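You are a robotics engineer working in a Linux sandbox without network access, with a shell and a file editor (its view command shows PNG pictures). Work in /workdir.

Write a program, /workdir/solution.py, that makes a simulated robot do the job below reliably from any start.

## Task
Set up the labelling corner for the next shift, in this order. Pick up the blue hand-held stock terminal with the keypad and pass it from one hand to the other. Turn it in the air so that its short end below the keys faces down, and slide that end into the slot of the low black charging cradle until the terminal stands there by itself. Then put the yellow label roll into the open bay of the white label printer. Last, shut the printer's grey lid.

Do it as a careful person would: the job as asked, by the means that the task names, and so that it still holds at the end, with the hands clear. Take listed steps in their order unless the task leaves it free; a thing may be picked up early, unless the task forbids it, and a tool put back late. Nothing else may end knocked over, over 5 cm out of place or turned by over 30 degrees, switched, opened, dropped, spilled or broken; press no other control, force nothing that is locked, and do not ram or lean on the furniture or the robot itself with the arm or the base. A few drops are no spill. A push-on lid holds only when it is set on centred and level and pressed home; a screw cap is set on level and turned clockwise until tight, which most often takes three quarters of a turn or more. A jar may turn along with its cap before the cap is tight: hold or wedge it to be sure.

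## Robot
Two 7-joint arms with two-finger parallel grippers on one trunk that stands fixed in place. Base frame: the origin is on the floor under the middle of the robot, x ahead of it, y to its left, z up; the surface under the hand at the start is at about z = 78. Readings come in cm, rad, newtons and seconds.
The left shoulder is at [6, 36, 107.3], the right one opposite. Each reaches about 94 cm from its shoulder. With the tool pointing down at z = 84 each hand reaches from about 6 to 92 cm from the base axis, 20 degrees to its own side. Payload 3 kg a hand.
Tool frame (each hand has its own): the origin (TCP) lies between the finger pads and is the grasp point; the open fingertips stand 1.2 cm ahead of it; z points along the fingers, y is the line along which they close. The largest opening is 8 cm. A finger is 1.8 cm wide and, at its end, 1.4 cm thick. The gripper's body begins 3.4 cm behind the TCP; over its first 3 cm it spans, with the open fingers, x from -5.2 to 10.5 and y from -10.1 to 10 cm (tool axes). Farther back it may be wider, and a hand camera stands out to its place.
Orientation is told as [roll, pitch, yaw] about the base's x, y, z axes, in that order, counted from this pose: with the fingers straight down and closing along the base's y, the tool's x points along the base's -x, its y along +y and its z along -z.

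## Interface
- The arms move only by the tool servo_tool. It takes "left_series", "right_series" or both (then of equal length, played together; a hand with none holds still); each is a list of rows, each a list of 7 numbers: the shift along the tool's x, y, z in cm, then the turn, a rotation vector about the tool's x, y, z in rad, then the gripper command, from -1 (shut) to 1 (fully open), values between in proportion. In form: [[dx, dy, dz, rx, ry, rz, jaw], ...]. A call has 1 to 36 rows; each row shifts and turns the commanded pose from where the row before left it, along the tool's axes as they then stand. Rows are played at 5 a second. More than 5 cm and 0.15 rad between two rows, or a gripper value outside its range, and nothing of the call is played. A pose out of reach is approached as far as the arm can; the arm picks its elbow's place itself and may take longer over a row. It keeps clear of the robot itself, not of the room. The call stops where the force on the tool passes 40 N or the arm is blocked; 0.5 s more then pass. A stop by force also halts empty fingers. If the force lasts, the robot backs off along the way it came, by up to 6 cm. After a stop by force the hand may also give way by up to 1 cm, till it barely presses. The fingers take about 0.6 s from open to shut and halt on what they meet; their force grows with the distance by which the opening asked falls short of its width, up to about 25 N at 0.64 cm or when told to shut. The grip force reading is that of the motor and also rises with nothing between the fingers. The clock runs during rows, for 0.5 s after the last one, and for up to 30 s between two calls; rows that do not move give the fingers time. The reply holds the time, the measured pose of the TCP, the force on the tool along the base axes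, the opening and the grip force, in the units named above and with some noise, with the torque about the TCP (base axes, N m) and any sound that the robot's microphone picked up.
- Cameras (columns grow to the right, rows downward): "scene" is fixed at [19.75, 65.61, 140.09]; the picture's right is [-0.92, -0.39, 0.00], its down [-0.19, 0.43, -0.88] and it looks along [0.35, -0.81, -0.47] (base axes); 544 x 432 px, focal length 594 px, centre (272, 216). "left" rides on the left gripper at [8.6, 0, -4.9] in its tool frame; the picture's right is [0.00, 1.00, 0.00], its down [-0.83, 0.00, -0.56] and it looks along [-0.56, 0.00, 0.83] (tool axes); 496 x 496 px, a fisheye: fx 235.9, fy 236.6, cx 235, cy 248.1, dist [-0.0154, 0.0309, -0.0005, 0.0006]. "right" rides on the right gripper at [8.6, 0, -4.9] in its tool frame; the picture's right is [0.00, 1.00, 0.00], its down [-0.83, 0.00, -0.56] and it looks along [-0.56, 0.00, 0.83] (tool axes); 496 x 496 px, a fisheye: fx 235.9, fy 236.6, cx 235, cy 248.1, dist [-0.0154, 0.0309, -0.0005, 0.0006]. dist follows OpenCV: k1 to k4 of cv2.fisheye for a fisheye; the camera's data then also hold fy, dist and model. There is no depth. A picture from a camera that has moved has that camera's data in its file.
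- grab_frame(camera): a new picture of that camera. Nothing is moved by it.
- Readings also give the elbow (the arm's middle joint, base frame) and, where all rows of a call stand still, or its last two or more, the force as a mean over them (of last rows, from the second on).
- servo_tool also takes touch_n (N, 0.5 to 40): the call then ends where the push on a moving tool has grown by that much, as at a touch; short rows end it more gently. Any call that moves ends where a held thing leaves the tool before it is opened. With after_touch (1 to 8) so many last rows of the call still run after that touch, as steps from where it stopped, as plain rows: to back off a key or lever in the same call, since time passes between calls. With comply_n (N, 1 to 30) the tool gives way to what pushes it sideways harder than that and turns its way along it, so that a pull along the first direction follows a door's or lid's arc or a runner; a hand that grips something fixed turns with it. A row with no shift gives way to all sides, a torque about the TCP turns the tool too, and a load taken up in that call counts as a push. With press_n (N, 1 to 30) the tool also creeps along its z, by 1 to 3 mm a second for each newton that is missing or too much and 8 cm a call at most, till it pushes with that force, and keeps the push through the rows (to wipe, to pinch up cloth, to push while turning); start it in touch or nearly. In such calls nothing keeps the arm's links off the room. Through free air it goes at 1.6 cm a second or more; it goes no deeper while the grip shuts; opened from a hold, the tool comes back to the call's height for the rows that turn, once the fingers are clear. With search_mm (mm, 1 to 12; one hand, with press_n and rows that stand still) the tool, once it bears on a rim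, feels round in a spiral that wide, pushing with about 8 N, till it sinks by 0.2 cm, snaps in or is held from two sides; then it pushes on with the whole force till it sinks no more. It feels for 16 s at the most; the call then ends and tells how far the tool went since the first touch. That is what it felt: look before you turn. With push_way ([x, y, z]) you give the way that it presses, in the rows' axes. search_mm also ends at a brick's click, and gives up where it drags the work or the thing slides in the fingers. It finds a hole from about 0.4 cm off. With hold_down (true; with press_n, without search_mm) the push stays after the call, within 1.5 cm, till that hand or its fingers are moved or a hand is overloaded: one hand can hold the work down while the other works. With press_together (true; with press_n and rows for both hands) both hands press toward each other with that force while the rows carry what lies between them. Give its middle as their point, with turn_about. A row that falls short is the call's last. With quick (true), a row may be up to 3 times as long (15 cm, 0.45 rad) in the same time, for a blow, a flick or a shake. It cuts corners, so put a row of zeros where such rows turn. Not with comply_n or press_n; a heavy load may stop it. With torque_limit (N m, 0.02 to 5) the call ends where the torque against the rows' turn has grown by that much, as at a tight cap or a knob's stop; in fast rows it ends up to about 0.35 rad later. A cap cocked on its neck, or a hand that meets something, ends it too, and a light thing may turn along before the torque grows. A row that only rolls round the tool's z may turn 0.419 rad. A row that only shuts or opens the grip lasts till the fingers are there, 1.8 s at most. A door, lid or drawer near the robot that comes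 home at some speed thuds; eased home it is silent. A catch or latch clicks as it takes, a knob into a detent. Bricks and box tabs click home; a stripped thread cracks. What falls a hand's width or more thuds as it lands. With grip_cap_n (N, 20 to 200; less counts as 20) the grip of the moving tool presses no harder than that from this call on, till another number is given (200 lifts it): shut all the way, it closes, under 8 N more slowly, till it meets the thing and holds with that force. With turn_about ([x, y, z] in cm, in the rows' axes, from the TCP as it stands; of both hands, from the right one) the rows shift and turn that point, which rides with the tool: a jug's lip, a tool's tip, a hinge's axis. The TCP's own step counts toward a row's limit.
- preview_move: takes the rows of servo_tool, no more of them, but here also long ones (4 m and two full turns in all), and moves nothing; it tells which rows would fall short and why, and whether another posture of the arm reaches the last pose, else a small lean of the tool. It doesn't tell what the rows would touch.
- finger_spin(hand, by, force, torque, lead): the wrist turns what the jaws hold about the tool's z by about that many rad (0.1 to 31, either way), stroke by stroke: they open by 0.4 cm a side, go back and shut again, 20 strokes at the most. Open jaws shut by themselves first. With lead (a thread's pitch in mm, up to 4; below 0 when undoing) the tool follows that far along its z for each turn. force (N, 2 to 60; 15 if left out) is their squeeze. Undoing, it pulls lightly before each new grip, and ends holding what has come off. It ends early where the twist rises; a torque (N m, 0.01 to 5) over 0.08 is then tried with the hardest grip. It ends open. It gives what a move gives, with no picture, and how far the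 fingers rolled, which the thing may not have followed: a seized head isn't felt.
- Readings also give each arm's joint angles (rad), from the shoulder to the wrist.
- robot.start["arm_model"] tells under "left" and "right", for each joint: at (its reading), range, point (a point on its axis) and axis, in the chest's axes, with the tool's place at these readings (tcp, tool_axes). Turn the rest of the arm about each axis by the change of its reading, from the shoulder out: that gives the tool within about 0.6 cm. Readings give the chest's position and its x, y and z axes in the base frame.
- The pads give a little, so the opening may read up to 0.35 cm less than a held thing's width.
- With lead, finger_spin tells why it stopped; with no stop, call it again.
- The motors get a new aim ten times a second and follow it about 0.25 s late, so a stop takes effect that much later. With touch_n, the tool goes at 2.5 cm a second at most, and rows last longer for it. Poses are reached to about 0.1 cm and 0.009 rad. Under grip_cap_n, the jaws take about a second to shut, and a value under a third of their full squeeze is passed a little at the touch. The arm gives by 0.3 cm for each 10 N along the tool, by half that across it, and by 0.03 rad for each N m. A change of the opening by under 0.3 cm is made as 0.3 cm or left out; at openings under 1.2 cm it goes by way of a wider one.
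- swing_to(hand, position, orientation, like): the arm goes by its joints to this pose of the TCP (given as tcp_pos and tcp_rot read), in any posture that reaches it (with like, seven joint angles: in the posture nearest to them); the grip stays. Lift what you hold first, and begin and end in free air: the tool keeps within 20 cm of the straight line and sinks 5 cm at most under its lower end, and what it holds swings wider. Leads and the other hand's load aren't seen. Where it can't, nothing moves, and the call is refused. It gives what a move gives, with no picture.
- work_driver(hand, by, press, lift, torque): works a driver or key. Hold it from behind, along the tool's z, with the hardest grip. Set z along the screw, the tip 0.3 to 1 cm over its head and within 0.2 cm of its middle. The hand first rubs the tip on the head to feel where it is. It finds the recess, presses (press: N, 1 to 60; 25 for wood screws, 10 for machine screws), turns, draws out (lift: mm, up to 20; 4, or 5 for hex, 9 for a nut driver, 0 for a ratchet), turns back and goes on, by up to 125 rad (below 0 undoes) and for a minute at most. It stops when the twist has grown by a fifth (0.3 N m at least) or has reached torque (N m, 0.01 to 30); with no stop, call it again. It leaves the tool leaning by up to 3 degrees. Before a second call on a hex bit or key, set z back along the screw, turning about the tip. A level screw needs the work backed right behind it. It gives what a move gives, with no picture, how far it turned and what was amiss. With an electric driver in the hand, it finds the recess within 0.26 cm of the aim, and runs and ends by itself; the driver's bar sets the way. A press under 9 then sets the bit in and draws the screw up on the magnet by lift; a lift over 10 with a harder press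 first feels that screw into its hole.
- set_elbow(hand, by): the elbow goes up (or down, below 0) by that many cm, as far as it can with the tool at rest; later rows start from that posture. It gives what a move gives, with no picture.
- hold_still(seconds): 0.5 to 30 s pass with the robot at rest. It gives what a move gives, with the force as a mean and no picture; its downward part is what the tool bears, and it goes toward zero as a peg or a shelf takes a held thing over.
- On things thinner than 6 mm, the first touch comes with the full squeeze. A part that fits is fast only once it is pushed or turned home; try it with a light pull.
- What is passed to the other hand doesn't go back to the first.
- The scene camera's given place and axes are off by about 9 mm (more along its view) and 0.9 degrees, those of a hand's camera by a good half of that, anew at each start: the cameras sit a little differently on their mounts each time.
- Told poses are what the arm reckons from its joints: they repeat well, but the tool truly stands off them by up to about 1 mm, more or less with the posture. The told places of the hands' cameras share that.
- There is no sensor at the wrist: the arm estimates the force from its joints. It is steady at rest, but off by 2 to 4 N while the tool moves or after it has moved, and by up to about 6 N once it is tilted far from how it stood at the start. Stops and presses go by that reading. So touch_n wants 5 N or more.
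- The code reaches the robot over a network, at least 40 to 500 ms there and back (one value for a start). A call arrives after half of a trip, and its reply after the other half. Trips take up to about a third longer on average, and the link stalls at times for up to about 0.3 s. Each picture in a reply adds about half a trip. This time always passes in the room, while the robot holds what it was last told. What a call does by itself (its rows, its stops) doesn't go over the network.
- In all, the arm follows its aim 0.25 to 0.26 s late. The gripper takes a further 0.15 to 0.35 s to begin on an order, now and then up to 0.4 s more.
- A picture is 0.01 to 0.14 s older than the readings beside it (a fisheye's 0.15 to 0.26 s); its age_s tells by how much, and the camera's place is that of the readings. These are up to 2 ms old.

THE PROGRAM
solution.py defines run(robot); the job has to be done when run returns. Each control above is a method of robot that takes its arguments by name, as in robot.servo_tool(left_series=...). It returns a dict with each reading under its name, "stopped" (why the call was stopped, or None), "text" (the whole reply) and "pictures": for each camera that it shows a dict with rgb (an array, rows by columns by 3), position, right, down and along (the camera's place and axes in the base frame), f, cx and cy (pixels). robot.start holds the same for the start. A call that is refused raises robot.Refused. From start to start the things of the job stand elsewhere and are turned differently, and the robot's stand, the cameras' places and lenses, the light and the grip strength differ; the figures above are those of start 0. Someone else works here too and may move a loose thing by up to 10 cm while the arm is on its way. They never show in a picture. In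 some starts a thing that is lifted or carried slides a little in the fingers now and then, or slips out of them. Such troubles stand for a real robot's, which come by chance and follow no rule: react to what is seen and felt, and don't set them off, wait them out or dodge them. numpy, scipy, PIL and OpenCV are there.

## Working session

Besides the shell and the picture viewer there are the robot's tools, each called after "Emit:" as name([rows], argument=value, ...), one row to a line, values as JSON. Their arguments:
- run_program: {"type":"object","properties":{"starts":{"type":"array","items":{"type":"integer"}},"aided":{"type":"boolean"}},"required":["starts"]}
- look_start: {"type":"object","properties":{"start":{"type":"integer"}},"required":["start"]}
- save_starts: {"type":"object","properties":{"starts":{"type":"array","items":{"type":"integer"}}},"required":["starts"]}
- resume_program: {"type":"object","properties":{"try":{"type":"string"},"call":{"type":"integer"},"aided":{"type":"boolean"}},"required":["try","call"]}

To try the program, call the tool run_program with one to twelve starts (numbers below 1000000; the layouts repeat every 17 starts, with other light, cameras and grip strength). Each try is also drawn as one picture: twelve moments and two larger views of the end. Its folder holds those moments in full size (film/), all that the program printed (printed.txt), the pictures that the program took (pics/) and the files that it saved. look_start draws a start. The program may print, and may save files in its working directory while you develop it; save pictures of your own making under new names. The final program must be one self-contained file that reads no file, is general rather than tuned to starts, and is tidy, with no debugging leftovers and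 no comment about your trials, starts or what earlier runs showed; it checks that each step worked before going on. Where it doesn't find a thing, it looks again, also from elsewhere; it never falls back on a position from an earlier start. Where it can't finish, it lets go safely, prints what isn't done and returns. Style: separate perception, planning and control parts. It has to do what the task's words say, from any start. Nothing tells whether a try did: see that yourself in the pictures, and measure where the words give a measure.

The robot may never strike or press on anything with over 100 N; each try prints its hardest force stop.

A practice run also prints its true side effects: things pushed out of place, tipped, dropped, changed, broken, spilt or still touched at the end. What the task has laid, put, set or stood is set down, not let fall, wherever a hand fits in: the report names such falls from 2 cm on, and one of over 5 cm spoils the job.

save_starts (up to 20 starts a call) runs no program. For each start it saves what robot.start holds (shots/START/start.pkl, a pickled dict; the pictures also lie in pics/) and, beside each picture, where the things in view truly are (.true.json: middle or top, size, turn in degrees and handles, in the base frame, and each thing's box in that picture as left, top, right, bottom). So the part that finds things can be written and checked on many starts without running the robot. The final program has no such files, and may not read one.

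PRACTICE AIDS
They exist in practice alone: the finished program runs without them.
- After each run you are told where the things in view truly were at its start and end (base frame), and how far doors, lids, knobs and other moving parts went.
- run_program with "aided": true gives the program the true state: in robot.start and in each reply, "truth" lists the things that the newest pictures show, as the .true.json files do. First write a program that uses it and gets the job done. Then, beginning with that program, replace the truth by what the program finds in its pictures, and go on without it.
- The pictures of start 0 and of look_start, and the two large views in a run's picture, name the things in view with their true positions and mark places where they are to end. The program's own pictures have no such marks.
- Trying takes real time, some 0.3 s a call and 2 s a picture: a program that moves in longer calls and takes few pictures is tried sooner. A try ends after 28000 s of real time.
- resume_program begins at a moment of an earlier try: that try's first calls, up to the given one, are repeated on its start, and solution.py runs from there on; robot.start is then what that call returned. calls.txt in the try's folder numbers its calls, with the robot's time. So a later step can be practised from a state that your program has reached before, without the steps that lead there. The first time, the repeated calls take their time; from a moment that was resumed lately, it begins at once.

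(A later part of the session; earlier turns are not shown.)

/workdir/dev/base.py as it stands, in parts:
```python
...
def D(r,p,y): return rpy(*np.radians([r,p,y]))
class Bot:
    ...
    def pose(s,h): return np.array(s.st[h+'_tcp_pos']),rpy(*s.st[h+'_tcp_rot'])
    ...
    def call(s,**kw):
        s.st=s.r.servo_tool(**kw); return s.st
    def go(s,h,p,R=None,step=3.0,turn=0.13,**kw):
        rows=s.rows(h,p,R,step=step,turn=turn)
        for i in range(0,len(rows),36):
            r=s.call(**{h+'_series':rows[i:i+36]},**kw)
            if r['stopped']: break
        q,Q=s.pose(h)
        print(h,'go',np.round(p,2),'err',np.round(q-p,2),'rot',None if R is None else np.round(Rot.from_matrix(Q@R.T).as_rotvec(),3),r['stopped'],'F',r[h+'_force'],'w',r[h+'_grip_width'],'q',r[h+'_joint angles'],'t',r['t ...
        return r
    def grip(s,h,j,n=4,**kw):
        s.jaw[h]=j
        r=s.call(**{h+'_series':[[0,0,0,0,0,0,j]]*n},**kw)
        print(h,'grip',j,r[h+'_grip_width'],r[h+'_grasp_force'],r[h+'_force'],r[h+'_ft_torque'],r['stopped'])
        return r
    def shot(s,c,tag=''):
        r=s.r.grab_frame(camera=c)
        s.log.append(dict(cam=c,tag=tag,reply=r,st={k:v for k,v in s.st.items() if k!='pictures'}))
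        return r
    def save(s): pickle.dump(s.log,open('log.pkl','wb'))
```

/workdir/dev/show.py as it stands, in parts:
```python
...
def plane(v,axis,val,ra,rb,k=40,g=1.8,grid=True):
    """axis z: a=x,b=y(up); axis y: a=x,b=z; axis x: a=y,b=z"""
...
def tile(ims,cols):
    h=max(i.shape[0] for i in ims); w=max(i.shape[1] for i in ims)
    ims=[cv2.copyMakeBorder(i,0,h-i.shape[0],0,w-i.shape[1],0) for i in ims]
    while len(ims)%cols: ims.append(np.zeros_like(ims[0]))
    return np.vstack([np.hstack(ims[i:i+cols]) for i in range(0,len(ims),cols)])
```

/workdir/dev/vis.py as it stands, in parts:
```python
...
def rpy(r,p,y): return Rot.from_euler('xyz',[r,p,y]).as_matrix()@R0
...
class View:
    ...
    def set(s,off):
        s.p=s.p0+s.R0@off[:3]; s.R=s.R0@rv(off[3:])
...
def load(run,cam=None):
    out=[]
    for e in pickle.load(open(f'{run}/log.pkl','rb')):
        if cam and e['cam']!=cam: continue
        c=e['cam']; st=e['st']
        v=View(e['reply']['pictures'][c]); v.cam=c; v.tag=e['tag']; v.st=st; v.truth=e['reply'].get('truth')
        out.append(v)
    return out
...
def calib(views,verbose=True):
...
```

View /workdir/pics/a.png

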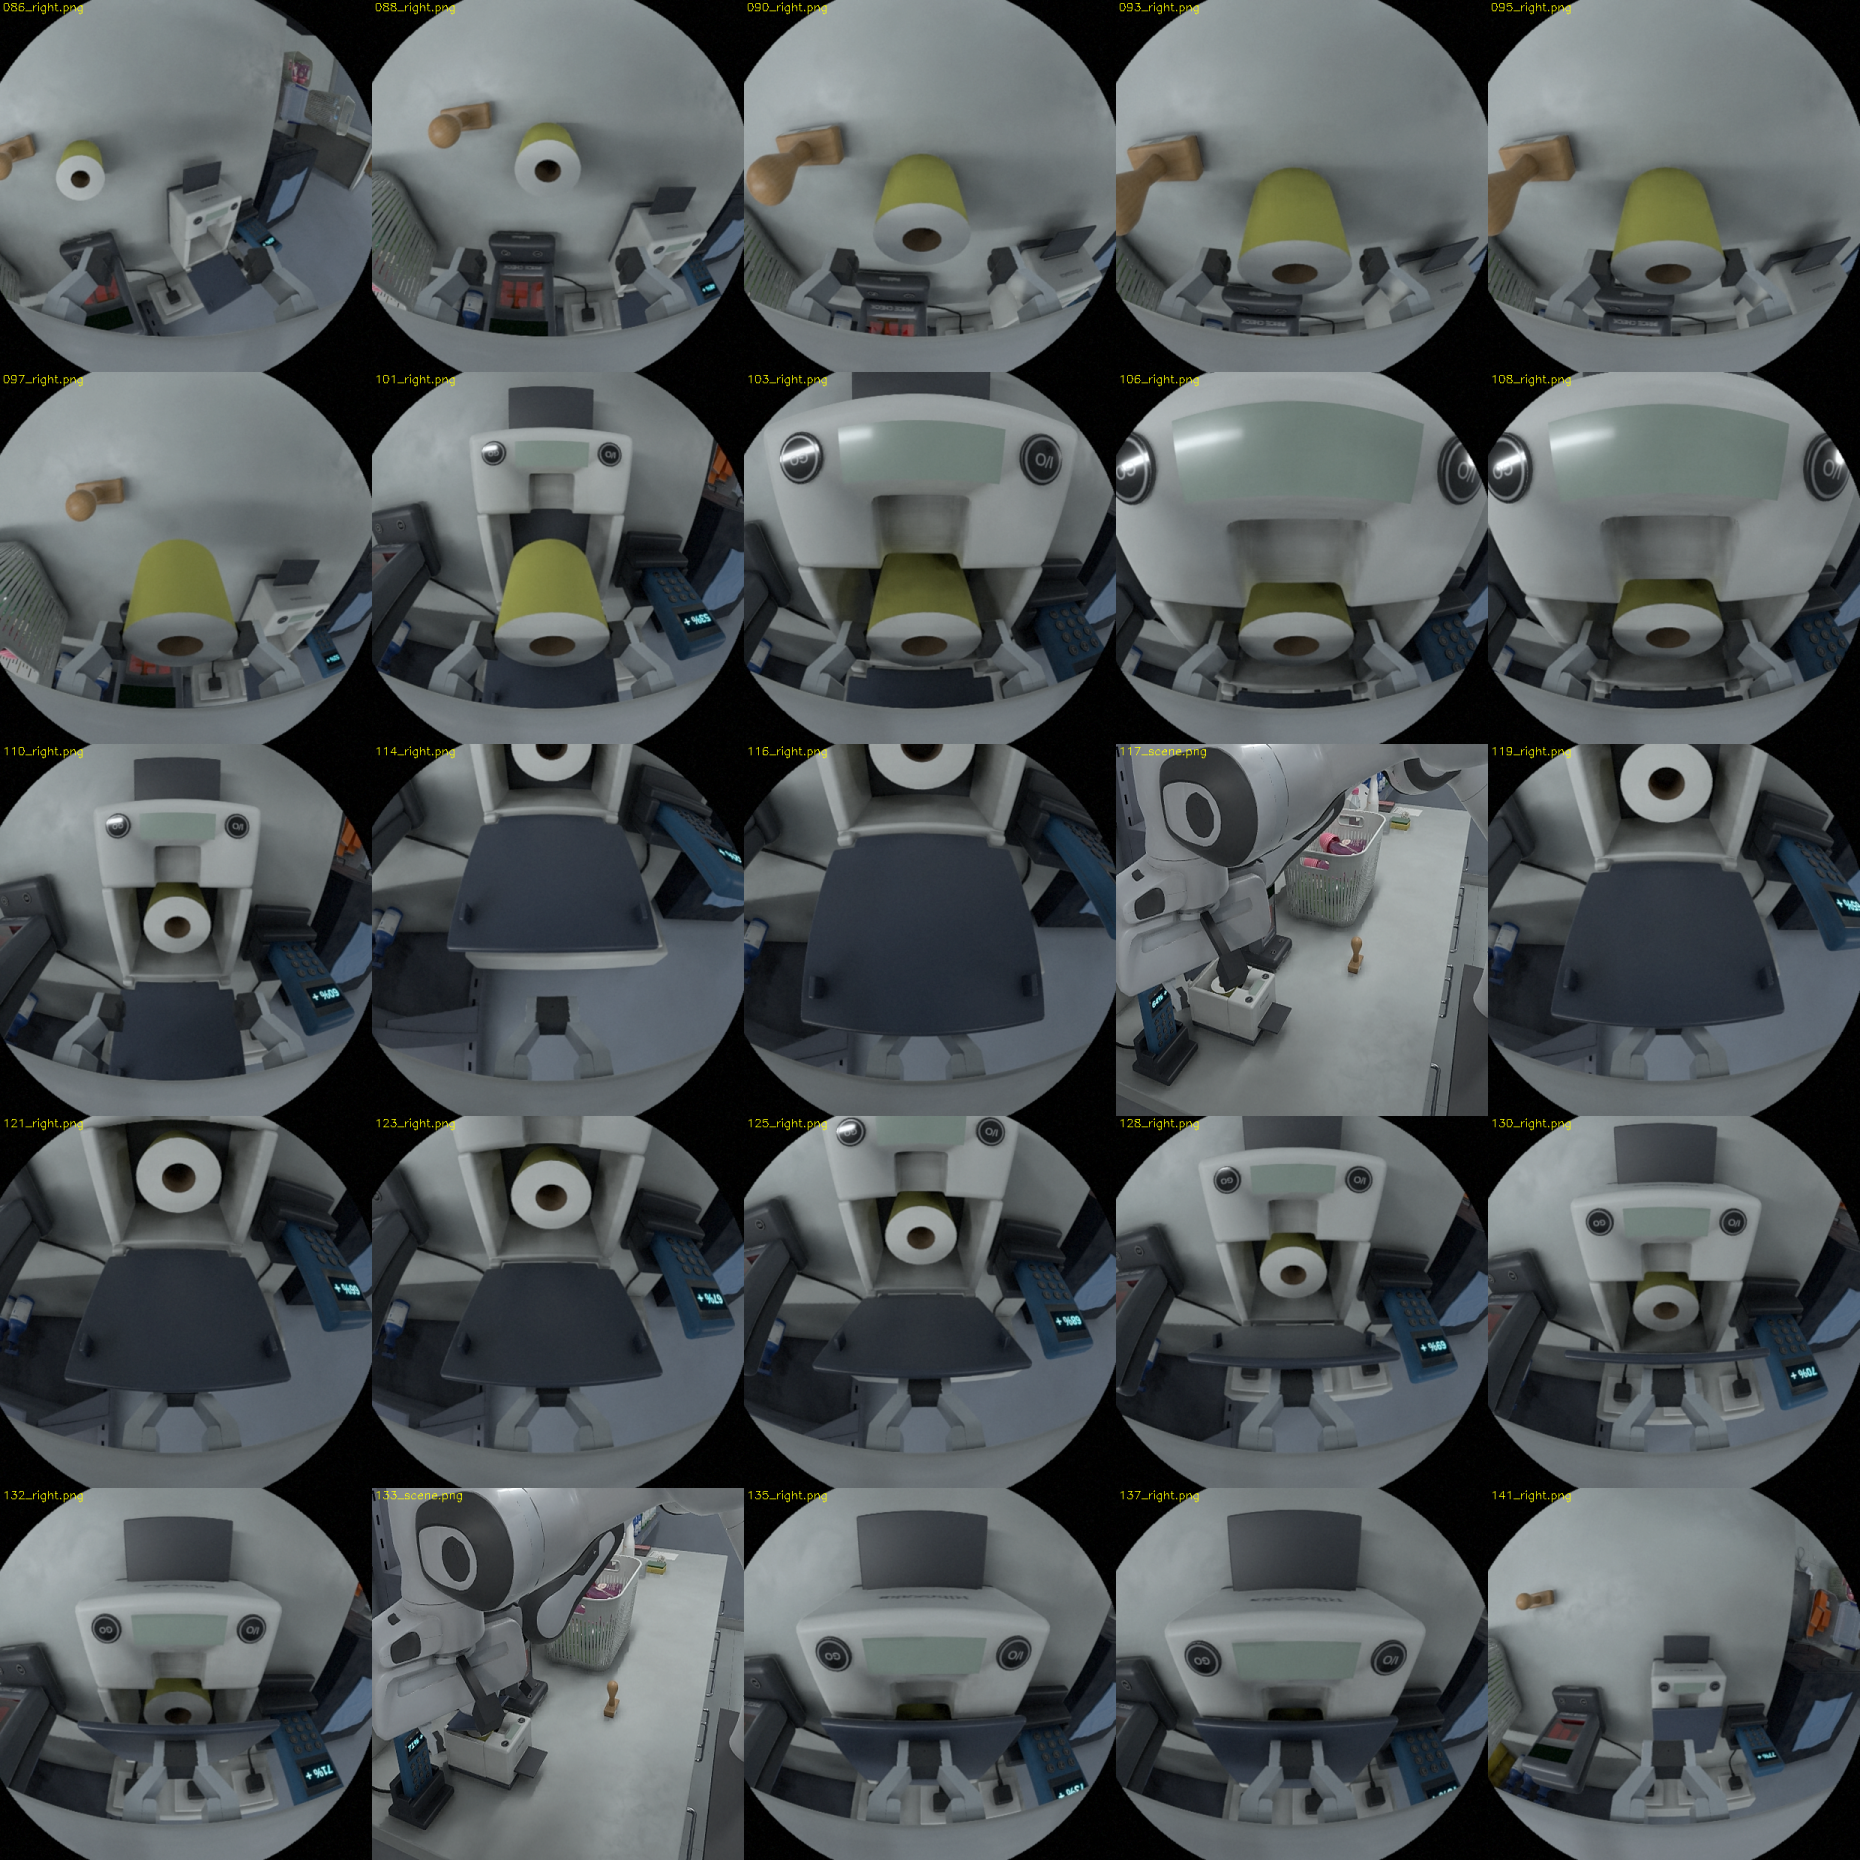

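```bash
cd /workdir && cat > dev/e4.py <<'E'
import builtins
def print(*a):
    with open('trace.txt','a') as f: builtins.print(*a,file=f)
def tr(r,name):
    for t in r.get('truth',[]):
        if t['name']==name: return t
def run(robot):
    b=Bot(robot)
    try: job(robot,b)
    finally: b.save()
def job(robot,b):
    K={}
    def look(c,name=None,h=None):
        r=b.shot(c,name or '')
        for t in r['truth']: K[t['name']]=t
        t=tr(r,name)
        if t:
            rel=''
            if h: p,R=b.pose(h); rel=np.round(R.T@(np.array(t['centre'])-p),2)
            print('  TRUE',name,{k:v for k,v in t.items() if k in('centre','yaw','tilt','now')},rel)
        return t
    def held(h,w):
        if abs(b.st[h+'_grip_width']-w)>0.5:
            print('LOST',b.st['text']); robot.hold_still(seconds=1); look('scene'); look(h); 
            print([ (K[n]['centre'],K[n]['yaw'],K[n]['tilt']) for n in ('stock terminal','label roll')]); return False
        return True
    for t in robot.start['truth']: K[t['name']]=t
    for p,R in [([58,14,106],D(0,10,0)),([62,24,104],D(0,5,-70)),([58,8,104],D(-25,10,0)),([50,25,108],D(0,-10,-20))]:
        b.go('left',p,R); look('left')
    b.go('left',[45,35,112],D(-30,0,0))
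    for p,R in [([42,-15,108],D(0,25,0)),([52,-15,104],D(0,15,60)),([55,-2,104],D(0,5,-30)),([45,-15,102],D(25,0,0))]:
        b.go('right',p,R); look('right')
    N_='stock terminal'
    for i in range(3):
        T=np.array(K[N_]['centre']); yaw=K[N_]['yaw']+90; R=D(0,8,yaw); L=-D(0,0,yaw)[:,0]
        g=T-0.5*L+[0,0,0.5]
        b.go('right',g+[0,0,10],R); look('right',N_)
        b.go('right',g+[0,0,4],R); look('right',N_)
        if np.linalg.norm(T-K[N_]['centre'])<0.3: break
        print('MOVED')
    b.go('right',g,R,step=1,touch_n=8)
    b.grip('right',-1,5); look('right',N_,'right')
    b.go('right',g+[0,0,12],R,step=2); look('right',N_,'right')
    if not held('right',7): return
    X=Rot.from_euler('x',20,degrees=True).as_matrix()
    b.go('right',[42,0,96.],X@D(0,8,90)); t=look('right',N_,'right')
    if not held('right',7): return
    p,R=b.pose('right'); L=X@[0,1,0]; N=X@[0,0,1]; C=np.array(t['centre'])
    RL=np.column_stack([np.cross(N,L),np.cross(-L,np.cross(N,L)),-L])
    b.jaw['left']=0.2
    b.go('left',C+L*13,RL); look('left',N_,'right')
    if not held('right',7): return
    b.go('left',C+L*5.25,RL,step=1,touch_n=8)
    b.grip('left',-1,5); b.grip('right',1,5)
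    b.go('right',p+N*8,R,step=1.5); look('right',N_,'left')
    b.go('right',[42,-22,108],D(0,0,45)); 
    if not held('left',2.4): return
    b.go('left',[52,15,100],D(0,0,-90)); look('left',N_,'left')
    if not held('left',2.4): return
    W=np.array(K['charging cradle well']['top'])
    b.go('left',W+[-6,0,13+6],D(0,0,-90)); t=look('left',N_,'left')
    if not held('left',2.4): return
    o=b.pose('left')[0]-t['centre']+[0,0,7.75]
    b.go('left',W+o+[0,0,6],D(0,0,-90))
    b.go('left',W+o+[0,0,-1],D(0,0,-90),step=0.5,touch_n=8); look('left',N_,'left')
    b.grip('left',0.3,5)
    b.go('left',W+[0,0,20],D(0,0,-90),step=1.5)
    b.go('left',[50,30,110],D(0,0,-30))
    N_='label roll'
    for i in range(3):
        C=np.array(K[N_]['centre']); g=C+[0,0,2.8]
        b.go('right',g+[0,0,12],D(0,0,0)); look('right',N_)
        b.go('right',g+[0,0,4],D(0,0,0)); look('right',N_)
        if np.linalg.norm(C-K[N_]['centre'])<0.3: break
        print('MOVED')
    b.go('right',g,D(0,0,0),step=1,touch_n=8)
    b.grip('right',-1,5); look('right',N_,'right')
    B=np.array(K['printer roll bay']['top'])
    b.go('right',[g[0],g[1],94.5],D(0,0,0),step=2); look('right',N_,'right')
    if not held('right',6.2): return
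    b.go('right',[B[0]-12,B[1],94.5],D(0,0,0)); look('right',N_,'right')
    if not held('right',6.2): return
    b.go('right',[B[0]-0.5,B[1],94.5],D(0,0,0)); look('right',N_,'right')
    if not held('right',6.2): return
    b.go('right',[B[0]-0.5,B[1],88],D(0,0,0),step=1,touch_n=8)
    b.go('right',[B[0]-0.5,B[1],85],D(0,0,0),step=0.25,touch_n=6); look('right',N_,'right')
    b.grip('right',6.55/4-1,5)
    b.go('right',[B[0]-0.5,B[1],93],D(0,0,0),step=1); look('right',N_)
    b.jaw['right']=-1
    b.go('right',[B[0]-4,B[1],102],D(0,-25,0)); 
    piv=np.array(K['printer lid']['pivot'])
    def tip(a,r,off,pitch):
        a=np.radians(a); u=np.array([-np.cos(a),0,np.sin(a)]); n=np.array([np.sin(a),0,np.cos(a)])
        R=D(0,pitch,0); return piv+u*r+n*off-R[:,2]*1.2,R
    p,R=tip(100,10,2.6,-25)
    b.go('right',[p[0],p[1],101.5],R)
    b.go('right',p,R,step=1,touch_n=8)
    for a in (90,70,50,30,10):
        p,R=tip(a,10,1.5,-25*min(1,a/70)); r=b.go('right',p,R,step=1,touch_n=15)
    r=b.go('right',p+[0,0,-3],R,step=0.25,touch_n=8); print(r.get('heard'))
    for f in (15,25,30):
        r=b.call(right_series=[[0,0,0,0,0,0,-1]]*8,press_n=f); print(f,r.get('heard'),r['right_force'],r['right_tcp_pos'])
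        if r.get('heard'): break
    b.go('right',p+[0,0,4],R); b.go('right',[55,-5,105],D(0,10,0)); look('right','printer lid')
E
cat dev/base.py dev/e4.py > solution.py
```

```text
(no output)
```

Emit:
run_program(starts=[1,2,7,11,13,14], aided=true)

```text
start 1: the program ran to its end; ended at 142 s after 80 calls; force stops 0; side effects: none; picture: runs/005_start1/film.png
truly, at the start (base frame, cm): stock terminal middle [44.8, 3.0, 79.2], turned -90.0 degrees; charging cradle well top [75.0, 15.0, 79.8], turned -90.0 degrees; label roll middle [37.1, -33.0, 81.1], turned -88.0 degrees; printer roll bay top [69.7, -1.0, 79.4], turned -90.0 degrees; printer lid middle [76.3, -1.0, 92.9], turned to 100.0 degrees (shut 0.0, open 100.0); price checker middle [71.0, -25.0, 88.0], turned -90.0 degrees; kids wash bottle middle [60.2, -53.9, 90.8], turned -87.0 degrees; dome cap middle [67.7, -53.5, 91.1], turned -87.0 degrees; dome cap middle [57.0, -49.3, 86.1], turned 88.0 degrees; price checker clear key middle [67.2, -27.8, 81.2], slid to -0.0 (shut 0.0, open 0.2); kids wash bottle middle [64.5, -49.5, 86.1], turned 88.0 degrees; price checker power key middle [67.2, -22.2, 81.2], slid to -0.0 (shut 0.0, open 0.2); rubber stamp middle [45.0, -30.0, 81.9], turned -90.0 degrees; kids wash bottle middle [61.7, -51.1, 81.2], turned -100.0 degrees; print key middle [60.2, -5.0, 87.0], slid to -0.0 (shut 0.0, open 0.2); kids wash bottle middle [62.6, -58.5, 86.3], turned -84.0 degrees
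truly, at the end (base frame, cm): stock terminal middle [75.0, 15.0, 87.5], turned -90.0 degrees; charging cradle well top [75.0, 15.0, 79.8], turned -90.0 degrees; label roll middle [69.2, -0.9, 82.5], turned -88.0 degrees; printer lid middle [69.7, -1.0, 87.4], turned to -0.0 degrees (shut 0.0, open 100.0); print key middle [60.2, -5.0, 87.0], slid to -0.0 (shut 0.0, open 0.2); printer power key middle [60.2, 3.0, 87.0], slid to -0.0 (shut 0.0, open 0.2); label printer middle [64.5, -1.0, 82.9], turned -90.0 degrees; terminal three key middle [73.9, 13.2, 88.4], slid to -0.0 (shut 0.0, open 0.2); terminal six key middle [73.9, 13.2, 86.9], slid to -0.0 (shut 0.0, open 0.2); price checker power key middle [67.2, -22.2, 81.2], slid to -0.0 (shut 0.0, open 0.2); terminal two key middle [73.8, 15.0, 88.4], slid to -0.0 (shut 0.0, open 0.2); price checker middle [71.0, -25.0, 88.0], turned -90.0 degrees; terminal nine key middle [73.9, 13.2, 85.4], slid to -0.0 (shut 0.0, open 0.2); terminal five key middle [73.8, 15.0, 86.9], slid to -0.0 (shut 0.0, open 0.2); terminal one key middle [73.8, 16.8, 88.4], slid to -0.0 (shut 0.0, open 0.2); terminal eight key middle [73.8, 15.0, 85.4], slid to -0.0 (shut 0.0, open 0.2)
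truly, parts that move: printer lid turns from 0 (shut) to 100 (open) degrees: 100 at the start, -0 to 100 on the way, -0 at the end; price checker clear key slides from 0 (shut) to 2 (open) mm: -0 at the start, -0 to -0 on the way, -0 at the end; price checker power key slides from 0 (shut) to 2 (open) mm: -0 at the start, -0 to -0 on the way, -0 at the end; print key slides from 0 (shut) to 2 (open) mm: -0 at the start, -0 to -0 on the way, -0 at the end; printer power key slides from 0 (shut) to 2 (open) mm: -0 at the start, -0 to -0 on the way, -0 at the end; terminal one key slides from 0 (shut) to 2 (open) mm: -0 at the start, -0 to -0 on the way, -0 at the end; terminal two key slides from 0 (shut) to 2 (open) mm: -0 at the start, -0 to -0 on the way, -0 at the end; terminal four key slides from 0 (shut) to 2 (open) mm: -0 at the start, -0 to -0 on the way, -0 at the end

start 2: the program ran to its end; ended at 117 s after 80 calls; force stops 0; side effects: none; picture: runs/005_start2/film.png
truly, at the start (base frame, cm): stock terminal middle [44.8, 3.0, 79.2], turned -90.0 degrees; charging cradle well top [75.0, 15.0, 79.8], turned -90.0 degrees; label roll middle [24.7, -9.0, 81.1], turned -15.0 degrees; printer roll bay top [69.7, -1.0, 79.4], turned -90.0 degrees; printer lid middle [76.3, -1.0, 92.9], turned to 100.0 degrees (shut 0.0, open 100.0); price checker middle [71.0, -25.0, 88.0], turned -90.0 degrees; printer power key middle [60.2, 3.0, 87.0], slid to -0.0 (shut 0.0, open 0.2); price checker clear key middle [67.2, -27.8, 81.2], slid to -0.0 (shut 0.0, open 0.2); price checker power key middle [67.2, -22.2, 81.2], slid to -0.0 (shut 0.0, open 0.2); dome cap middle [67.7, -53.5, 91.1], turned -87.0 degrees; print key middle [60.2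, -5.0, 87.0], slid to -0.0 (shut 0.0, open 0.2); kids wash bottle middle [60.2, -53.9, 90.8], turned -87.0 degrees; charging cradle middle [75.0, 15.0, 81.8], turned -90.0 degrees; dome cap middle [57.0, -49.3, 86.1], turned 88.0 degrees; kids wash bottle middle [64.5, -49.5, 86.1], turned 88.0 degrees; rubber stamp middle [45.0, -30.0, 81.9], turned -90.0 degrees
truly, at the end (base frame, cm): stock terminal middle [75.0, 15.0, 87.6], turned -90.0 degrees; charging cradle well top [75.0, 15.0, 79.8], turned -90.0 degrees; label roll middle [69.2, -1.0, 82.5], turned -15.0 degrees; printer lid middle [69.7, -1.0, 87.4], turned to -0.0 degrees (shut 0.0, open 100.0); print key middle [60.2, -5.0, 87.0], slid to -0.0 (shut 0.0, open 0.2); printer power key middle [60.2, 3.0, 87.0], slid to -0.0 (shut 0.0, open 0.2); label printer middle [64.5, -1.0, 82.9], turned -90.0 degrees; terminal three key middle [73.8, 13.2, 88.4], slid to -0.0 (shut 0.0, open 0.2); terminal six key middle [73.8, 13.2, 86.9], slid to -0.0 (shut 0.0, open 0.2); price checker power key middle [67.2, -22.2, 81.2], slid to -0.0 (shut 0.0, open 0.2); terminal two key middle [73.8, 15.0, 88.4], slid to -0.0 (shut 0.0, open 0.2); price checker middle [71.0, -25.0, 88.0], turned -90.0 degrees; terminal five key middle [73.8, 15.0, 86.9], slid to -0.0 (shut 0.0, open 0.2); terminal one key middle [73.8, 16.8, 88.4], slid to -0.0 (shut 0.0, open 0.2); price checker clear key middle [67.2, -27.8, 81.2], slid to -0.0 (shut 0.0, open 0.2); rubber stamp middle [45.0, -30.0, 81.9], turned -90.0 degrees
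truly, parts that move: printer lid turns from 0 (shut) to 100 (open) degrees: 100 at the start, -0 to 100 on the way, -0 at the end; printer power key slides from 0 (shut) to 2 (open) mm: -0 at the start, -0 to -0 on the way, -0 at the end; price checker clear key slides from 0 (shut) to 2 (open) mm: -0 at the start, -0 to -0 on the way, -0 at the end; price checker power key slides from 0 (shut) to 2 (open) mm: -0 at the start, -0 to -0 on the way, -0 at the end; print key slides from 0 (shut) to 2 (open) mm: -0 at the start, -0 to -0 on the way, -0 at the end; terminal one key slides from 0 (shut) to 2 (open) mm: -0 at the start, -0 to -0 on the way, -0 at the end; terminal two key slides from 0 (shut) to 2 (open) mm: -0 at the start, -0 to -0 on the way, -0 at the end; terminal four key slides from 0 (shut) to 2 (open) mm: -0 at the start, -0 to -0 on the way, -0 at the end

start 7: the program ran to its end; ended at 137 s after 80 calls; force stops 0; side effects: none; picture: runs/005_start7/film.png
truly, at the start (base frame, cm): stock terminal middle [49.8, 3.0, 79.2], turned -90.0 degrees; charging cradle well top [80.0, 15.0, 79.8], turned -90.0 degrees; label roll middle [44.6, -10.3, 81.1], turned -57.0 degrees; printer roll bay top [74.7, -1.0, 79.4], turned -90.0 degrees; printer lid middle [81.3, -1.0, 92.9], turned to 100.0 degrees (shut 0.0, open 100.0); price checker middle [76.0, -25.0, 88.0], turned -90.0 degrees; print key middle [65.2, -5.0, 87.0], slid to -0.0 (shut 0.0, open 0.2); price checker clear key middle [72.2, -27.8, 81.2], slid to -0.0 (shut 0.0, open 0.2); printer power key middle [65.2, 3.0, 87.0], slid to -0.0 (shut 0.0, open 0.2); price checker power key middle [72.2, -22.2, 81.2], slid to -0.0 (shut 0.0, open 0.2); rubber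 stamp middle [50.0, -30.0, 81.9], turned -90.0 degrees; kids wash bottle middle [65.2, -53.9, 90.8], turned -87.0 degrees; dome cap middle [62.0, -49.3, 86.1], turned 88.0 degrees; dome cap middle [72.7, -53.5, 91.1], turned -87.0 degrees; kids wash bottle middle [69.5, -49.5, 86.1], turned 88.0 degrees; charging cradle middle [80.0, 15.0, 81.8], turned -90.0 degrees
truly, at the end (base frame, cm): stock terminal middle [80.0, 15.0, 87.6], turned -90.0 degrees; charging cradle well top [80.0, 15.0, 79.8], turned -90.0 degrees; label roll middle [74.0, -1.1, 82.5], turned -57.0 degrees; printer lid middle [74.7, -1.0, 87.4], turned to -0.0 degrees (shut 0.0, open 100.0); print key middle [65.2, -5.0, 87.0], slid to -0.0 (shut 0.0, open 0.2); printer power key middle [65.2, 3.0, 87.0], slid to -0.0 (shut 0.0, open 0.2); label printer middle [69.5, -1.0, 82.9], turned -90.0 degrees; price checker power key middle [72.2, -22.2, 81.2], slid to -0.0 (shut 0.0, open 0.2); terminal three key middle [78.8, 13.2, 88.4], slid to -0.0 (shut 0.0, open 0.2); terminal six key middle [78.8, 13.2, 86.9], slid to -0.0 (shut 0.0, open 0.2); price checker middle [76.0, -25.0, 88.0], turned -90.0 degrees; rubber stamp middle [50.0, -30.0, 81.9], turned -90.0 degrees; terminal two key middle [78.8, 15.0, 88.4], slid to -0.0 (shut 0.0, open 0.2); terminal nine key middle [78.8, 13.2, 85.4], slid to -0.0 (shut 0.0, open 0.2); terminal five key middle [78.8, 15.0, 86.9], slid to -0.0 (shut 0.0, open 0.2); terminal one key middle [78.8, 16.8, 88.4], slid to -0.0 (shut 0.0, open 0.2)
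truly, parts that move: printer lid turns from 0 (shut) to 100 (open) degrees: 100 at the start, -0 to 100 on the way, -0 at the end; print key slides from 0 (shut) to 2 (open) mm: -0 at the start, -0 to -0 on the way, -0 at the end; price checker clear key slides from 0 (shut) to 2 (open) mm: -0 at the start, -0 to -0 on the way, -0 at the end; printer power key slides from 0 (shut) to 2 (open) mm: -0 at the start, -0 to -0 on the way, -0 at the end; price checker power key slides from 0 (shut) to 2 (open) mm: -0 at the start, -0 to -0 on the way, -0 at the end; terminal one key slides from 0 (shut) to 2 (open) mm: -0 at the start, -0 to -0 on the way, -0 at the end; terminal four key slides from 0 (shut) to 2 (open) mm: -0 at the start, -0 to -0 on the way, -0 at the end; terminal two key slides from 0 (shut) to 2 (open) mm: -0 at the start, -0 to -0 on the way, -0 at the end

start 11: the program ran to its end; ended at 141 s after 80 calls; force stops 0; side effects: none; picture: runs/005_start11/film.png
truly, at the start (base frame, cm): stock terminal middle [44.8, 3.0, 79.2], turned -90.0 degrees; charging cradle well top [75.0, 15.0, 79.8], turned -90.0 degrees; label roll middle [32.1, 5.0, 81.1], turned 91.0 degrees; printer roll bay top [69.7, -1.0, 79.4], turned -90.0 degrees; printer lid middle [76.3, -1.0, 92.9], turned to 100.0 degrees (shut 0.0, open 100.0); printer power key middle [60.2, 3.0, 87.0], slid to -0.0 (shut 0.0, open 0.2); price checker middle [71.0, -25.0, 88.0], turned -90.0 degrees; charging cradle middle [75.0, 15.0, 81.8], turned -90.0 degrees; print key middle [60.2, -5.0, 87.0], slid to -0.0 (shut 0.0, open 0.2); kids wash bottle middle [60.2, -53.9, 90.8], turned -87.0 degrees; dome cap middle [67.7, -53.5, 91.1], turned -87.0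 degrees; label printer middle [64.5, -1.0, 82.9], turned -90.0 degrees; price checker clear key middle [67.2, -27.8, 81.2], slid to -0.0 (shut 0.0, open 0.2); dome cap middle [57.0, -49.3, 86.1], turned 88.0 degrees; price checker power key middle [67.2, -22.2, 81.2], slid to -0.0 (shut 0.0, open 0.2); kids wash bottle middle [64.5, -49.5, 86.1], turned 88.0 degrees
truly, at the end (base frame, cm): stock terminal middle [75.0, 15.1, 87.5], turned -90.0 degrees; charging cradle well top [75.0, 15.0, 79.8], turned -90.0 degrees; label roll middle [69.2, -1.0, 82.5], turned 91.0 degrees; printer lid middle [69.7, -1.0, 87.4], turned to -0.0 degrees (shut 0.0, open 100.0); print key middle [60.2, -5.0, 87.0], slid to -0.0 (shut 0.0, open 0.2); printer power key middle [60.2, 3.0, 87.0], slid to -0.0 (shut 0.0, open 0.2); label printer middle [64.5, -1.0, 82.9], turned -90.0 degrees; terminal three key middle [73.8, 13.3, 88.4], slid to -0.0 (shut 0.0, open 0.2); price checker power key middle [67.2, -22.2, 81.2], slid to -0.0 (shut 0.0, open 0.2); terminal six key middle [73.8, 13.3, 86.9], slid to -0.0 (shut 0.0, open 0.2); price checker middle [71.0, -25.0, 88.0], turned -90.0 degrees; terminal two key middle [73.8, 15.1, 88.4], slid to -0.0 (shut 0.0, open 0.2); terminal nine key middle [73.8, 13.3, 85.4], slid to -0.0 (shut 0.0, open 0.2); terminal five key middle [73.8, 15.1, 86.9], slid to -0.0 (shut 0.0, open 0.2); terminal one key middle [73.8, 16.9, 88.4], slid to -0.0 (shut 0.0, open 0.2); terminal eight key middle [73.8, 15.1, 85.4], slid to -0.0 (shut 0.0, open 0.2)
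truly, parts that move: printer lid turns from 0 (shut) to 100 (open) degrees: 100 at the start, -0 to 100 on the way, -0 at the end; printer power key slides from 0 (shut) to 2 (open) mm: -0 at the start, -0 to -0 on the way, -0 at the end; print key slides from 0 (shut) to 2 (open) mm: -0 at the start, -0 to -0 on the way, -0 at the end; price checker clear key slides from 0 (shut) to 2 (open) mm: -0 at the start, -0 to -0 on the way, -0 at the end; price checker power key slides from 0 (shut) to 2 (open) mm: -0 at the start, -0 to -0 on the way, -0 at the end; terminal one key slides from 0 (shut) to 2 (open) mm: -0 at the start, -0 to -0 on the way, -0 at the end; terminal two key slides from 0 (shut) to 2 (open) mm: -0 at the start, -0 to -0 on the way, -0 at the end; terminal four key slides from 0 (shut) to 2 (open) mm: -0 at the start, -0 to -0 on the way, -0 at the end

start 13: the program ran to its end; ended at 37 s after 29 calls; force stops 0; side effects: none; picture: runs/005_start13/film.png
truly, at the start (base frame, cm): stock terminal middle [49.8, 8.0, 79.2], turned -90.0 degrees; charging cradle well top [80.0, 20.0, 79.8], turned -90.0 degrees; label roll middle [63.0, -26.3, 81.1], turned 20.0 degrees; printer roll bay top [74.8, 4.0, 79.4], turned -90.0 degrees; printer lid middle [81.3, 4.0, 92.9], turned to 100.0 degrees (shut 0.0, open 100.0); price checker middle [76.0, -20.0, 88.0], turned -90.0 degrees; price checker power key middle [72.2, -17.2, 81.2], slid to -0.0 (shut 0.0, open 0.2); price checker clear key middle [72.2, -22.8, 81.2], slid to -0.0 (shut 0.0, open 0.2); print key middle [65.2, 0.0, 87.0], slid to -0.0 (shut 0.0, open 0.2); rubber stamp middle [50.0, -25.0, 81.9], turned -90.0 degrees; dome cap middle [62.0,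 -44.3, 86.1], turned 88.0 degrees; printer power key middle [65.2, 8.0, 87.0], slid to -0.0 (shut 0.0, open 0.2); dome cap middle [72.7, -48.5, 91.1], turned -87.0 degrees; kids wash bottle middle [69.5, -44.5, 86.1], turned 88.0 degrees; kids wash bottle middle [65.2, -48.9, 90.8], turned -87.0 degrees; label printer middle [69.5, 4.0, 82.9], turned -90.0 degrees
truly, at the end (base frame, cm): stock terminal middle [49.8, 8.0, 79.2], turned -90.0 degrees; charging cradle well top [80.0, 20.0, 79.8], turned -90.0 degrees; label roll middle [63.0, -26.3, 81.1], turned 20.0 degrees; printer lid middle [81.3, 4.0, 92.9], turned to 100.0 degrees (shut 0.0, open 100.0); terminal five key middle [49.1, 8.1, 80.4], slid to -0.0 (shut 0.0, open 0.2); terminal two key middle [50.6, 8.0, 80.4], slid to -0.0 (shut 0.0, open 0.2); terminal eight key middle [47.6, 8.1, 80.4], slid to -0.0 (shut 0.0, open 0.2); terminal four key middle [49.1, 9.9, 80.4], slid to -0.0 (shut 0.0, open 0.2); terminal six key middle [49.1, 6.3, 80.4], slid to -0.0 (shut 0.0, open 0.2); terminal one key middle [50.6, 9.8, 80.4], slid to -0.0 (shut 0.0, open 0.2); terminal three key middle [50.6, 6.2, 80.4], slid to -0.0 (shut 0.0, open 0.2); terminal seven key middle [47.6, 9.9, 80.4], slid to -0.0 (shut 0.0, open 0.2); terminal nine key middle [47.6, 6.3, 80.4], slid to -0.0 (shut 0.0, open 0.2); terminal zero key middle [46.1, 8.1, 80.4], slid to -0.0 (shut 0.0, open 0.2); terminal clear key middle [46.1, 9.9, 80.4], slid to -0.0 (shut 0.0, open 0.2); terminal enter key middle [46.1, 6.3, 80.4], slid to -0.0 (shut 0.0, open 0.2)
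truly, parts that move: printer lid turns from 0 (shut) to 100 (open) degrees: 100 at the start, 100 to 100 on the way, 100 at the end; price checker power key slides from 0 (shut) to 2 (open) mm: -0 at the start, -0 to -0 on the way, -0 at the end; price checker clear key slides from 0 (shut) to 2 (open) mm: -0 at the start, -0 to -0 on the way, -0 at the end; print key slides from 0 (shut) to 2 (open) mm: -0 at the start, -0 to -0 on the way, -0 at the end; printer power key slides from 0 (shut) to 2 (open) mm: -0 at the start, -0 to -0 on the way, -0 at the end; terminal one key slides from 0 (shut) to 2 (open) mm: -0 at the start, -0 to -0 on the way, -0 at the end; terminal two key slides from 0 (shut) to 2 (open) mm: -0 at the start, -0 to -0 on the way, -0 at the end; terminal four key slides from 0 (shut) to 2 (open) mm: -0 at the start, -0 to -0 on the way, -0 at the end

start 14: the program ran to its end; ended at 148 s after 80 calls; force stops 0; side effects: none; picture: runs/005_start14/film.png
truly, at the start (base frame, cm): stock terminal middle [44.7, 3.0, 79.2], turned -90.0 degrees; charging cradle well top [75.0, 15.0, 79.8], turned -90.0 degrees; label roll middle [59.0, -29.0, 81.1], turned -48.0 degrees; printer roll bay top [69.8, -1.0, 79.4], turned -90.0 degrees; printer lid middle [76.3, -1.0, 92.9], turned to 100.0 degrees (shut 0.0, open 100.0); printer power key middle [60.2, 3.0, 87.0], slid to -0.0 (shut 0.0, open 0.2); price checker middle [71.0, -25.0, 88.0], turned -90.0 degrees; print key middle [60.2, -5.0, 87.0], slid to -0.0 (shut 0.0, open 0.2); terminal one key middle [45.6, 4.8, 80.4], slid to -0.0 (shut 0.0, open 0.2); terminal four key middle [44.1, 4.8, 80.4], slid to -0.0 (shut 0.0, open 0.2); price checker power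 key middle [67.2, -22.2, 81.2], slid to -0.0 (shut 0.0, open 0.2); price checker clear key middle [67.2, -27.8, 81.2], slid to -0.0 (shut 0.0, open 0.2); terminal seven key middle [42.6, 4.8, 80.4], slid to -0.0 (shut 0.0, open 0.2); terminal two key middle [45.6, 3.0, 80.4], slid to -0.0 (shut 0.0, open 0.2); terminal clear key middle [41.1, 4.8, 80.4], slid to -0.0 (shut 0.0, open 0.2); terminal five key middle [44.1, 3.0, 80.4], slid to -0.0 (shut 0.0, open 0.2)
truly, at the end (base frame, cm): stock terminal middle [75.0, 14.9, 87.5], turned -90.0 degrees; charging cradle well top [75.0, 15.0, 79.8], turned -90.0 degrees; label roll middle [69.3, -1.0, 82.5], turned -48.0 degrees; printer lid middle [69.7, -1.0, 87.4], turned to -0.0 degrees (shut 0.0, open 100.0); print key middle [60.2, -5.0, 87.0], slid to -0.0 (shut 0.0, open 0.2); printer power key middle [60.2, 3.0, 87.0], slid to -0.0 (shut 0.0, open 0.2); label printer middle [64.5, -1.0, 82.9], turned -90.0 degrees; terminal three key middle [73.8, 13.1, 88.4], slid to -0.0 (shut 0.0, open 0.2); terminal six key middle [73.8, 13.1, 86.9], slid to -0.0 (shut 0.0, open 0.2); price checker power key middle [67.2, -22.2, 81.2], slid to -0.0 (shut 0.0, open 0.2); terminal two key middle [73.8, 14.9, 88.4], slid to -0.0 (shut 0.0, open 0.2); price checker middle [71.0, -25.0, 88.0], turned -90.0 degrees; terminal nine key middle [73.8, 13.1, 85.4], slid to -0.0 (shut 0.0, open 0.2); terminal five key middle [73.8, 14.9, 86.9], slid to -0.0 (shut 0.0, open 0.2); terminal one key middle [73.8, 16.7, 88.4], slid to -0.0 (shut 0.0, open 0.2); terminal eight key middle [73.8, 14.9, 85.4], slid to -0.0 (shut 0.0, open 0.2)
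truly, parts that move: printer lid turns from 0 (shut) to 100 (open) degrees: 100 at the start, -0 to 100 on the way, -0 at the end; printer power key slides from 0 (shut) to 2 (open) mm: -0 at the start, -0 to -0 on the way, -0 at the end; print key slides from 0 (shut) to 2 (open) mm: -0 at the start, -0 to -0 on the way, -0 at the end; terminal one key slides from 0 (shut) to 2 (open) mm: -0 at the start, -0 to -0 on the way, -0 at the end; terminal four key slides from 0 (shut) to 2 (open) mm: -0 at the start, -0 to -0 on the way, -0 at the end; price checker power key slides from 0 (shut) to 2 (open) mm: -0 at the start, -0 to -0 on the way, -0 at the end; price checker clear key slides from 0 (shut) to 2 (open) mm: -0 at the start, -0 to -0 on the way, -0 at the end; terminal seven key slides from 0 (shut) to 2 (open) mm: -0 at the start, -0 to -0 on the way, -0 at the end
```

```bash
cd /workdir; cat > dev/tr.py <<'E'
import re,sys
for d in sys.argv[1:]:
    o=[]
    for l in open(d+'/trace.txt'):
        if 'TRUE' in l and l.strip().endswith(']'): o.append(re.sub(r'\s+',' ',l[l.rindex('['):].strip()))
        elif 'MOVED' in l or 'LOST' in l: o.append(l.strip()[:20])
        elif ' go ' in l:
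            e=[float(x) for x in re.search(r'err \[(.*?)\]',l).group(1).split()]
            if max(map(abs,e))>0.35: o.append('{'+re.sub(r'\s+',' ',l[:l.index('rot')])+('stop' if 'stopped' in l else '')+'}')
        elif re.match(r'(\d+ )?(None|click|thud)',l) : o.append(l.strip()[:32])
        elif 'heard' in l or 'stopped' in l: o.append(l.strip())
    print(d,' '.join(o))
E
python3 dev/tr.py runs/005_start*; tail -n 45 runs/005_start13/trace.txt | grep -v -E "^(chest|left_|right_[etfj])" | cut -c1-250 | tail -12
```

```text
runs/005_start1 [-0.41 0.06 0.38] [-0.46 0.01 0.31] [-0.53 0.04 0.31] [-0.51 0.04 0.33] [-0.03 0.08 5.23] [-0.02 -0.01 5.24] [-0.04 0.01 5.29] {left go [75. 15.06 91.84] err [ 0.03 -0.02 0.97] stop} [-0.04 -0.03 5.21] [0.02 0.05 2.83] [0.02 0.03 2.88] [ 0.02 -0.01 2.84] [ 0. -0.03 2.9 ] {right go [69.2 -1. 85. ] err [ 0.03 -0.03 0.98] stop} [0.03 0.02 2.88] click 15 None [-4.9, -4.0, 15.5] [65.5 25 None [-10.6, -7.6, 25.4] [65. 30 None [-11.7, -8.6, 29.2] [65. {right go [65.64 -1. 95.81] err [ 0.08 0.07 -1.6 ] }
runs/005_start11 [-0.51 -0.01 0.48] [-0.52 -0.03 0.4 ] [-0.47 -0.03 0.51] [-0.36 -0.03 0.43] [-0.04 0. 5.26] [-0.03 0.02 5.36] [0.03 0.05 5.31] {left go [74.95 14.99 91.86] err [ 0.03 -0.01 1.04] stop} [0.1 0.03 5.3 ] [ 0.01 -0.02 2.82] [0.01 0. 2.77] [-0.01 -0.01 2.95] [-0. -0.1 2.87] {right go [69.2 -1. 85. ] err [0.03 0.05 1.01] stop} [ 0.03 -0.06 2.81] click 15 None [-4.5, -3.7, 14.0] [65.7 25 None [-10.9, -8.5, 25.9] [65. 30 None [-12.0, -9.4, 29.4] [65. {right go [65.64 -1. 95.81] err [ 0.11 -0.08 -1.58] }
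runs/005_start13 [-0.53 0.02 0.41] {right go [49.3 8. 91.7] err [-0.06 0.02 -5.85] stop} [-1.48 -0.04 6.51] LOST t: 34.2 stopped in row 4 (right hand): the held thing left the tool; the commanded pose is now the measured one
runs/005_start14 [-0.61 -0.02 0.37] [-0.54 0.03 0.41] [-0.59 0.02 0.33] [-0.59 -0.02 0.36] [-0.08 -0. 5.24] [-0.06 -0.07 5.39] [-0.11 -0.07 5.25] {left go [75.08 15.13 91.8 ] err [-0.01 -0.02 1.1 ] stop} [-0.1 -0.05 5.3 ] [0.03 0.02 2.79] [ 0.08 -0.01 2.72] [ 0.02 -0.03 2.8 ] [ 0.05 -0.01 2.81] {right go [69.3 -1. 85. ] err [ 0.05 -0.05 0.85] stop} [0.05 0.06 2.75] click 15 None [-3.8, -1.3, 14.4] [65.5 25 None [-9.4, -5.2, 24.1] [65.6 30 None [-11.3, -6.6, 29.5] [65. {right go [65.64 -1. 95.81] err [ 0.08 -0.02 -1.54] }
runs/005_start2 [-0.52 0.1 0.46] [-0.49 0.03 0.49] [-0.48 -0.02 0.5 ] [-0.47 -0.04 0.43] [-0.04 -0.04 5.22] [-0.03 -0.01 5.16] [-0.05 -0.03 5.24] {left go [75.01 15.08 91.79] err [ 0.02 -0.08 0.96] stop} [-0.02 -0.02 5.15] [0.06 0.01 2.72] [0.03 0.1 2.79] [0.05 0.12 2.66] [0.1 0.05 2.78] {right go [69.2 -1. 85. ] err [ 0.02 -0.08 0.79] stop} [0.01 0.09 2.69] click 15 None [-6.2, -4.0, 14.5] [65.6 25 None [-9.8, -6.9, 25.8] [65.6 30 None [-10.9, -7.8, 29.5] [65. {right go [65.64 -1. 95.81] err [ 0.14 0.04 -1.5 ] }
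runs/005_start7 [-0.56 -0.01 0.46] [-0.47 0.06 0.51] [-0.52 0.02 0.58] [-0.5 -0.02 0.52] [-0.02 -0.02 5.21] [-0. 0.04 5.12] [ 0.02 -0.06 5.31] {left go [80.04 14.97 91.86] err [ 0.03 -0.05 0.93] stop} [-0.04 -0.07 5.19] [ 0.02 -0.01 2.77] [-0. -0. 2.75] [ 0.07 -0.06 2.8 ] [ 0.06 -0.07 2.72] {right go [74.2 -1. 85. ] err [-0.01 -0.01 0.91] stop} [0. 0.01 2.71] {right go [70.64 -1. 88.81] err [-0.03 0.03 0.43] stop} click 15 None [-6.7, -5.5, 14.8] [70.7 25 None [-10.5, -6.1, 23.4] [70. 30 None [-12.4, -7.5, 28.4] [70. {right go [70.64 -1. 95.81] err [ 0.11 0.05 -1.79] }
  TRUE stock terminal {'centre': [49.8, 8.0, 79.2], 'yaw': -90.0, 'tilt': 90} 
right go [49.3  8.  79.7] err [-0.09 -0.05 -0.04] rot [-0.    -0.004 -0.003] None F [-1.1, 0.2, 1.5] w 7.99 q [0.625, 0.66, 0.159, 1.864, -0.005, 0.724, 0.763] t 30.5
right grip -1 7.01 25.5 [-1.2, -0.5, 0.2] [0.01, -0.22, 0.04] None
  TRUE stock terminal {'centre': [49.7, 8.0, 79.2], 'yaw': -90.0, 'tilt': 90} [-0.53  0.02  0.41]
right go [49.3  8.  91.7] err [-0.06  0.02 -5.85] rot [0.002 0.    0.004] stopped in row 4 (right hand): the held thing left the tool; the commanded pose is now the measured one F [-1.5, 0.7, -0.8] w 2.66 q [0.611, 0.541, 0.175, 1.876, 0.01, 0.831, 0
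  TRUE stock terminal {'centre': [49.8, 8.0, 79.2], 'yaw': -90.0, 'tilt': 90} [-1.48 -0.04  6.51]
LOST t: 34.2
right_grip_width: 2.66
right_grasp_force: 0.1
right joints allow a turn about the tool's z of: [1.92, -4.887]
stopped in row 4 (right hand): the held thing left the tool; the commanded pose is now the measured one
[([49.8, 8.0, 79.2], -90.0, 90), ([63.0, -26.3, 81.1], 20.0, 0)]
```

```bash
cd /workdir; cat > /tmp/t.py <<'E'
import sys; sys.path.insert(0,'dev')
from show import *
import copy
ims=[]
for s in (1,2,7,11):
  for c in ('left','right'):
    V=load(f'runs/005_start{s}',c)
    S=V[:4]+([V[4]] if c=='right' else [])
    x=calib(S)
    for v in V: v.set(x)
    v=copy.copy(V[0]); p=np.array(v.st[c+'_tcp_pos']); R=rpy(*v.st[c+'_tcp_rot'])
    print(s,c,'told',np.round(R.T@(v.p0-p),2),'cal',np.round(R.T@(v.p-p),2))
    v.p=R.T@(v.p-p); v.R=R.T@v.R
    ims.append(plane(v,'x',0.88,(-8,8),(-4.5,2.5),k=50,g=1.6))
cv2.imwrite('pics/a.png',tile(ims,2))
E
python3 /tmp/t.py
```

```text
6 163 med 0.33470400498021274 [ 0.4319 -0.0986  0.1935 -0.0134  0.0071  0.0036] zero 0.9579145355813466
1 left told [ 8.54 -0.07 -4.95] cal [ 8.51  0.36 -4.74]
5 52 med 0.16380586953246729 [-1.839e-01 -3.729e-01  2.012e-01  3.000e-04  7.300e-03 -1.100e-03] zero 0.47187888043172477
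1 right told [ 8.58 -0.03 -4.95] cal [ 8.77 -0.22 -4.57]
5 143 med 0.3870850593878294 [ 0.3326  0.3937 -0.4439  0.0037 -0.0046  0.0016] zero 0.7391554948940442
2 left told [ 8.63  0.08 -4.93] cal [ 8.55  0.41 -5.52]
6 78 med 0.44024462011640086 [ 7.5450e-01 -4.1700e-02 -1.1771e+00  1.0000e-03 -9.7000e-03  4.1000e-03] zero 1.7050268289129398
2 right told [ 8.63  0.02 -4.91] cal [ 9.33  0.77 -5.87]
4 140 med 0.3060278355113306 [-4.827e-01  6.313e-01  2.386e-01  1.000e-04 -2.400e-03  3.400e-03] zero 0.7954158729867069
7 left told [ 8.66  0.03 -4.86] cal [ 8.   -0.45 -5.01]
4 46 med 0.5364392972188964 [-0.3363  0.0214  0.8927 -0.0079  0.0233  0.0077] zero 1.1833628527653366
7 right told [ 8.56  0.03 -4.93] cal [ 8.04 -0.3  -4.2 ]
6 202 med 0.28511447591696504 [-0.1699 -0.1673  0.0248  0.0091 -0.0022  0.0033] zero 0.6242650170325447
11 left told [ 8.48  0.14 -5.01] cal [ 8.61 -0.03 -4.89]
6 78 med 0.41952058762150063 [-0.4356  0.9022  0.7839  0.0148 -0.0067 -0.0038] zero 1.233193652087695
11 right told [ 8.59 -0.02 -5.  ] cal [ 7.4  -0.46 -4.86]
```

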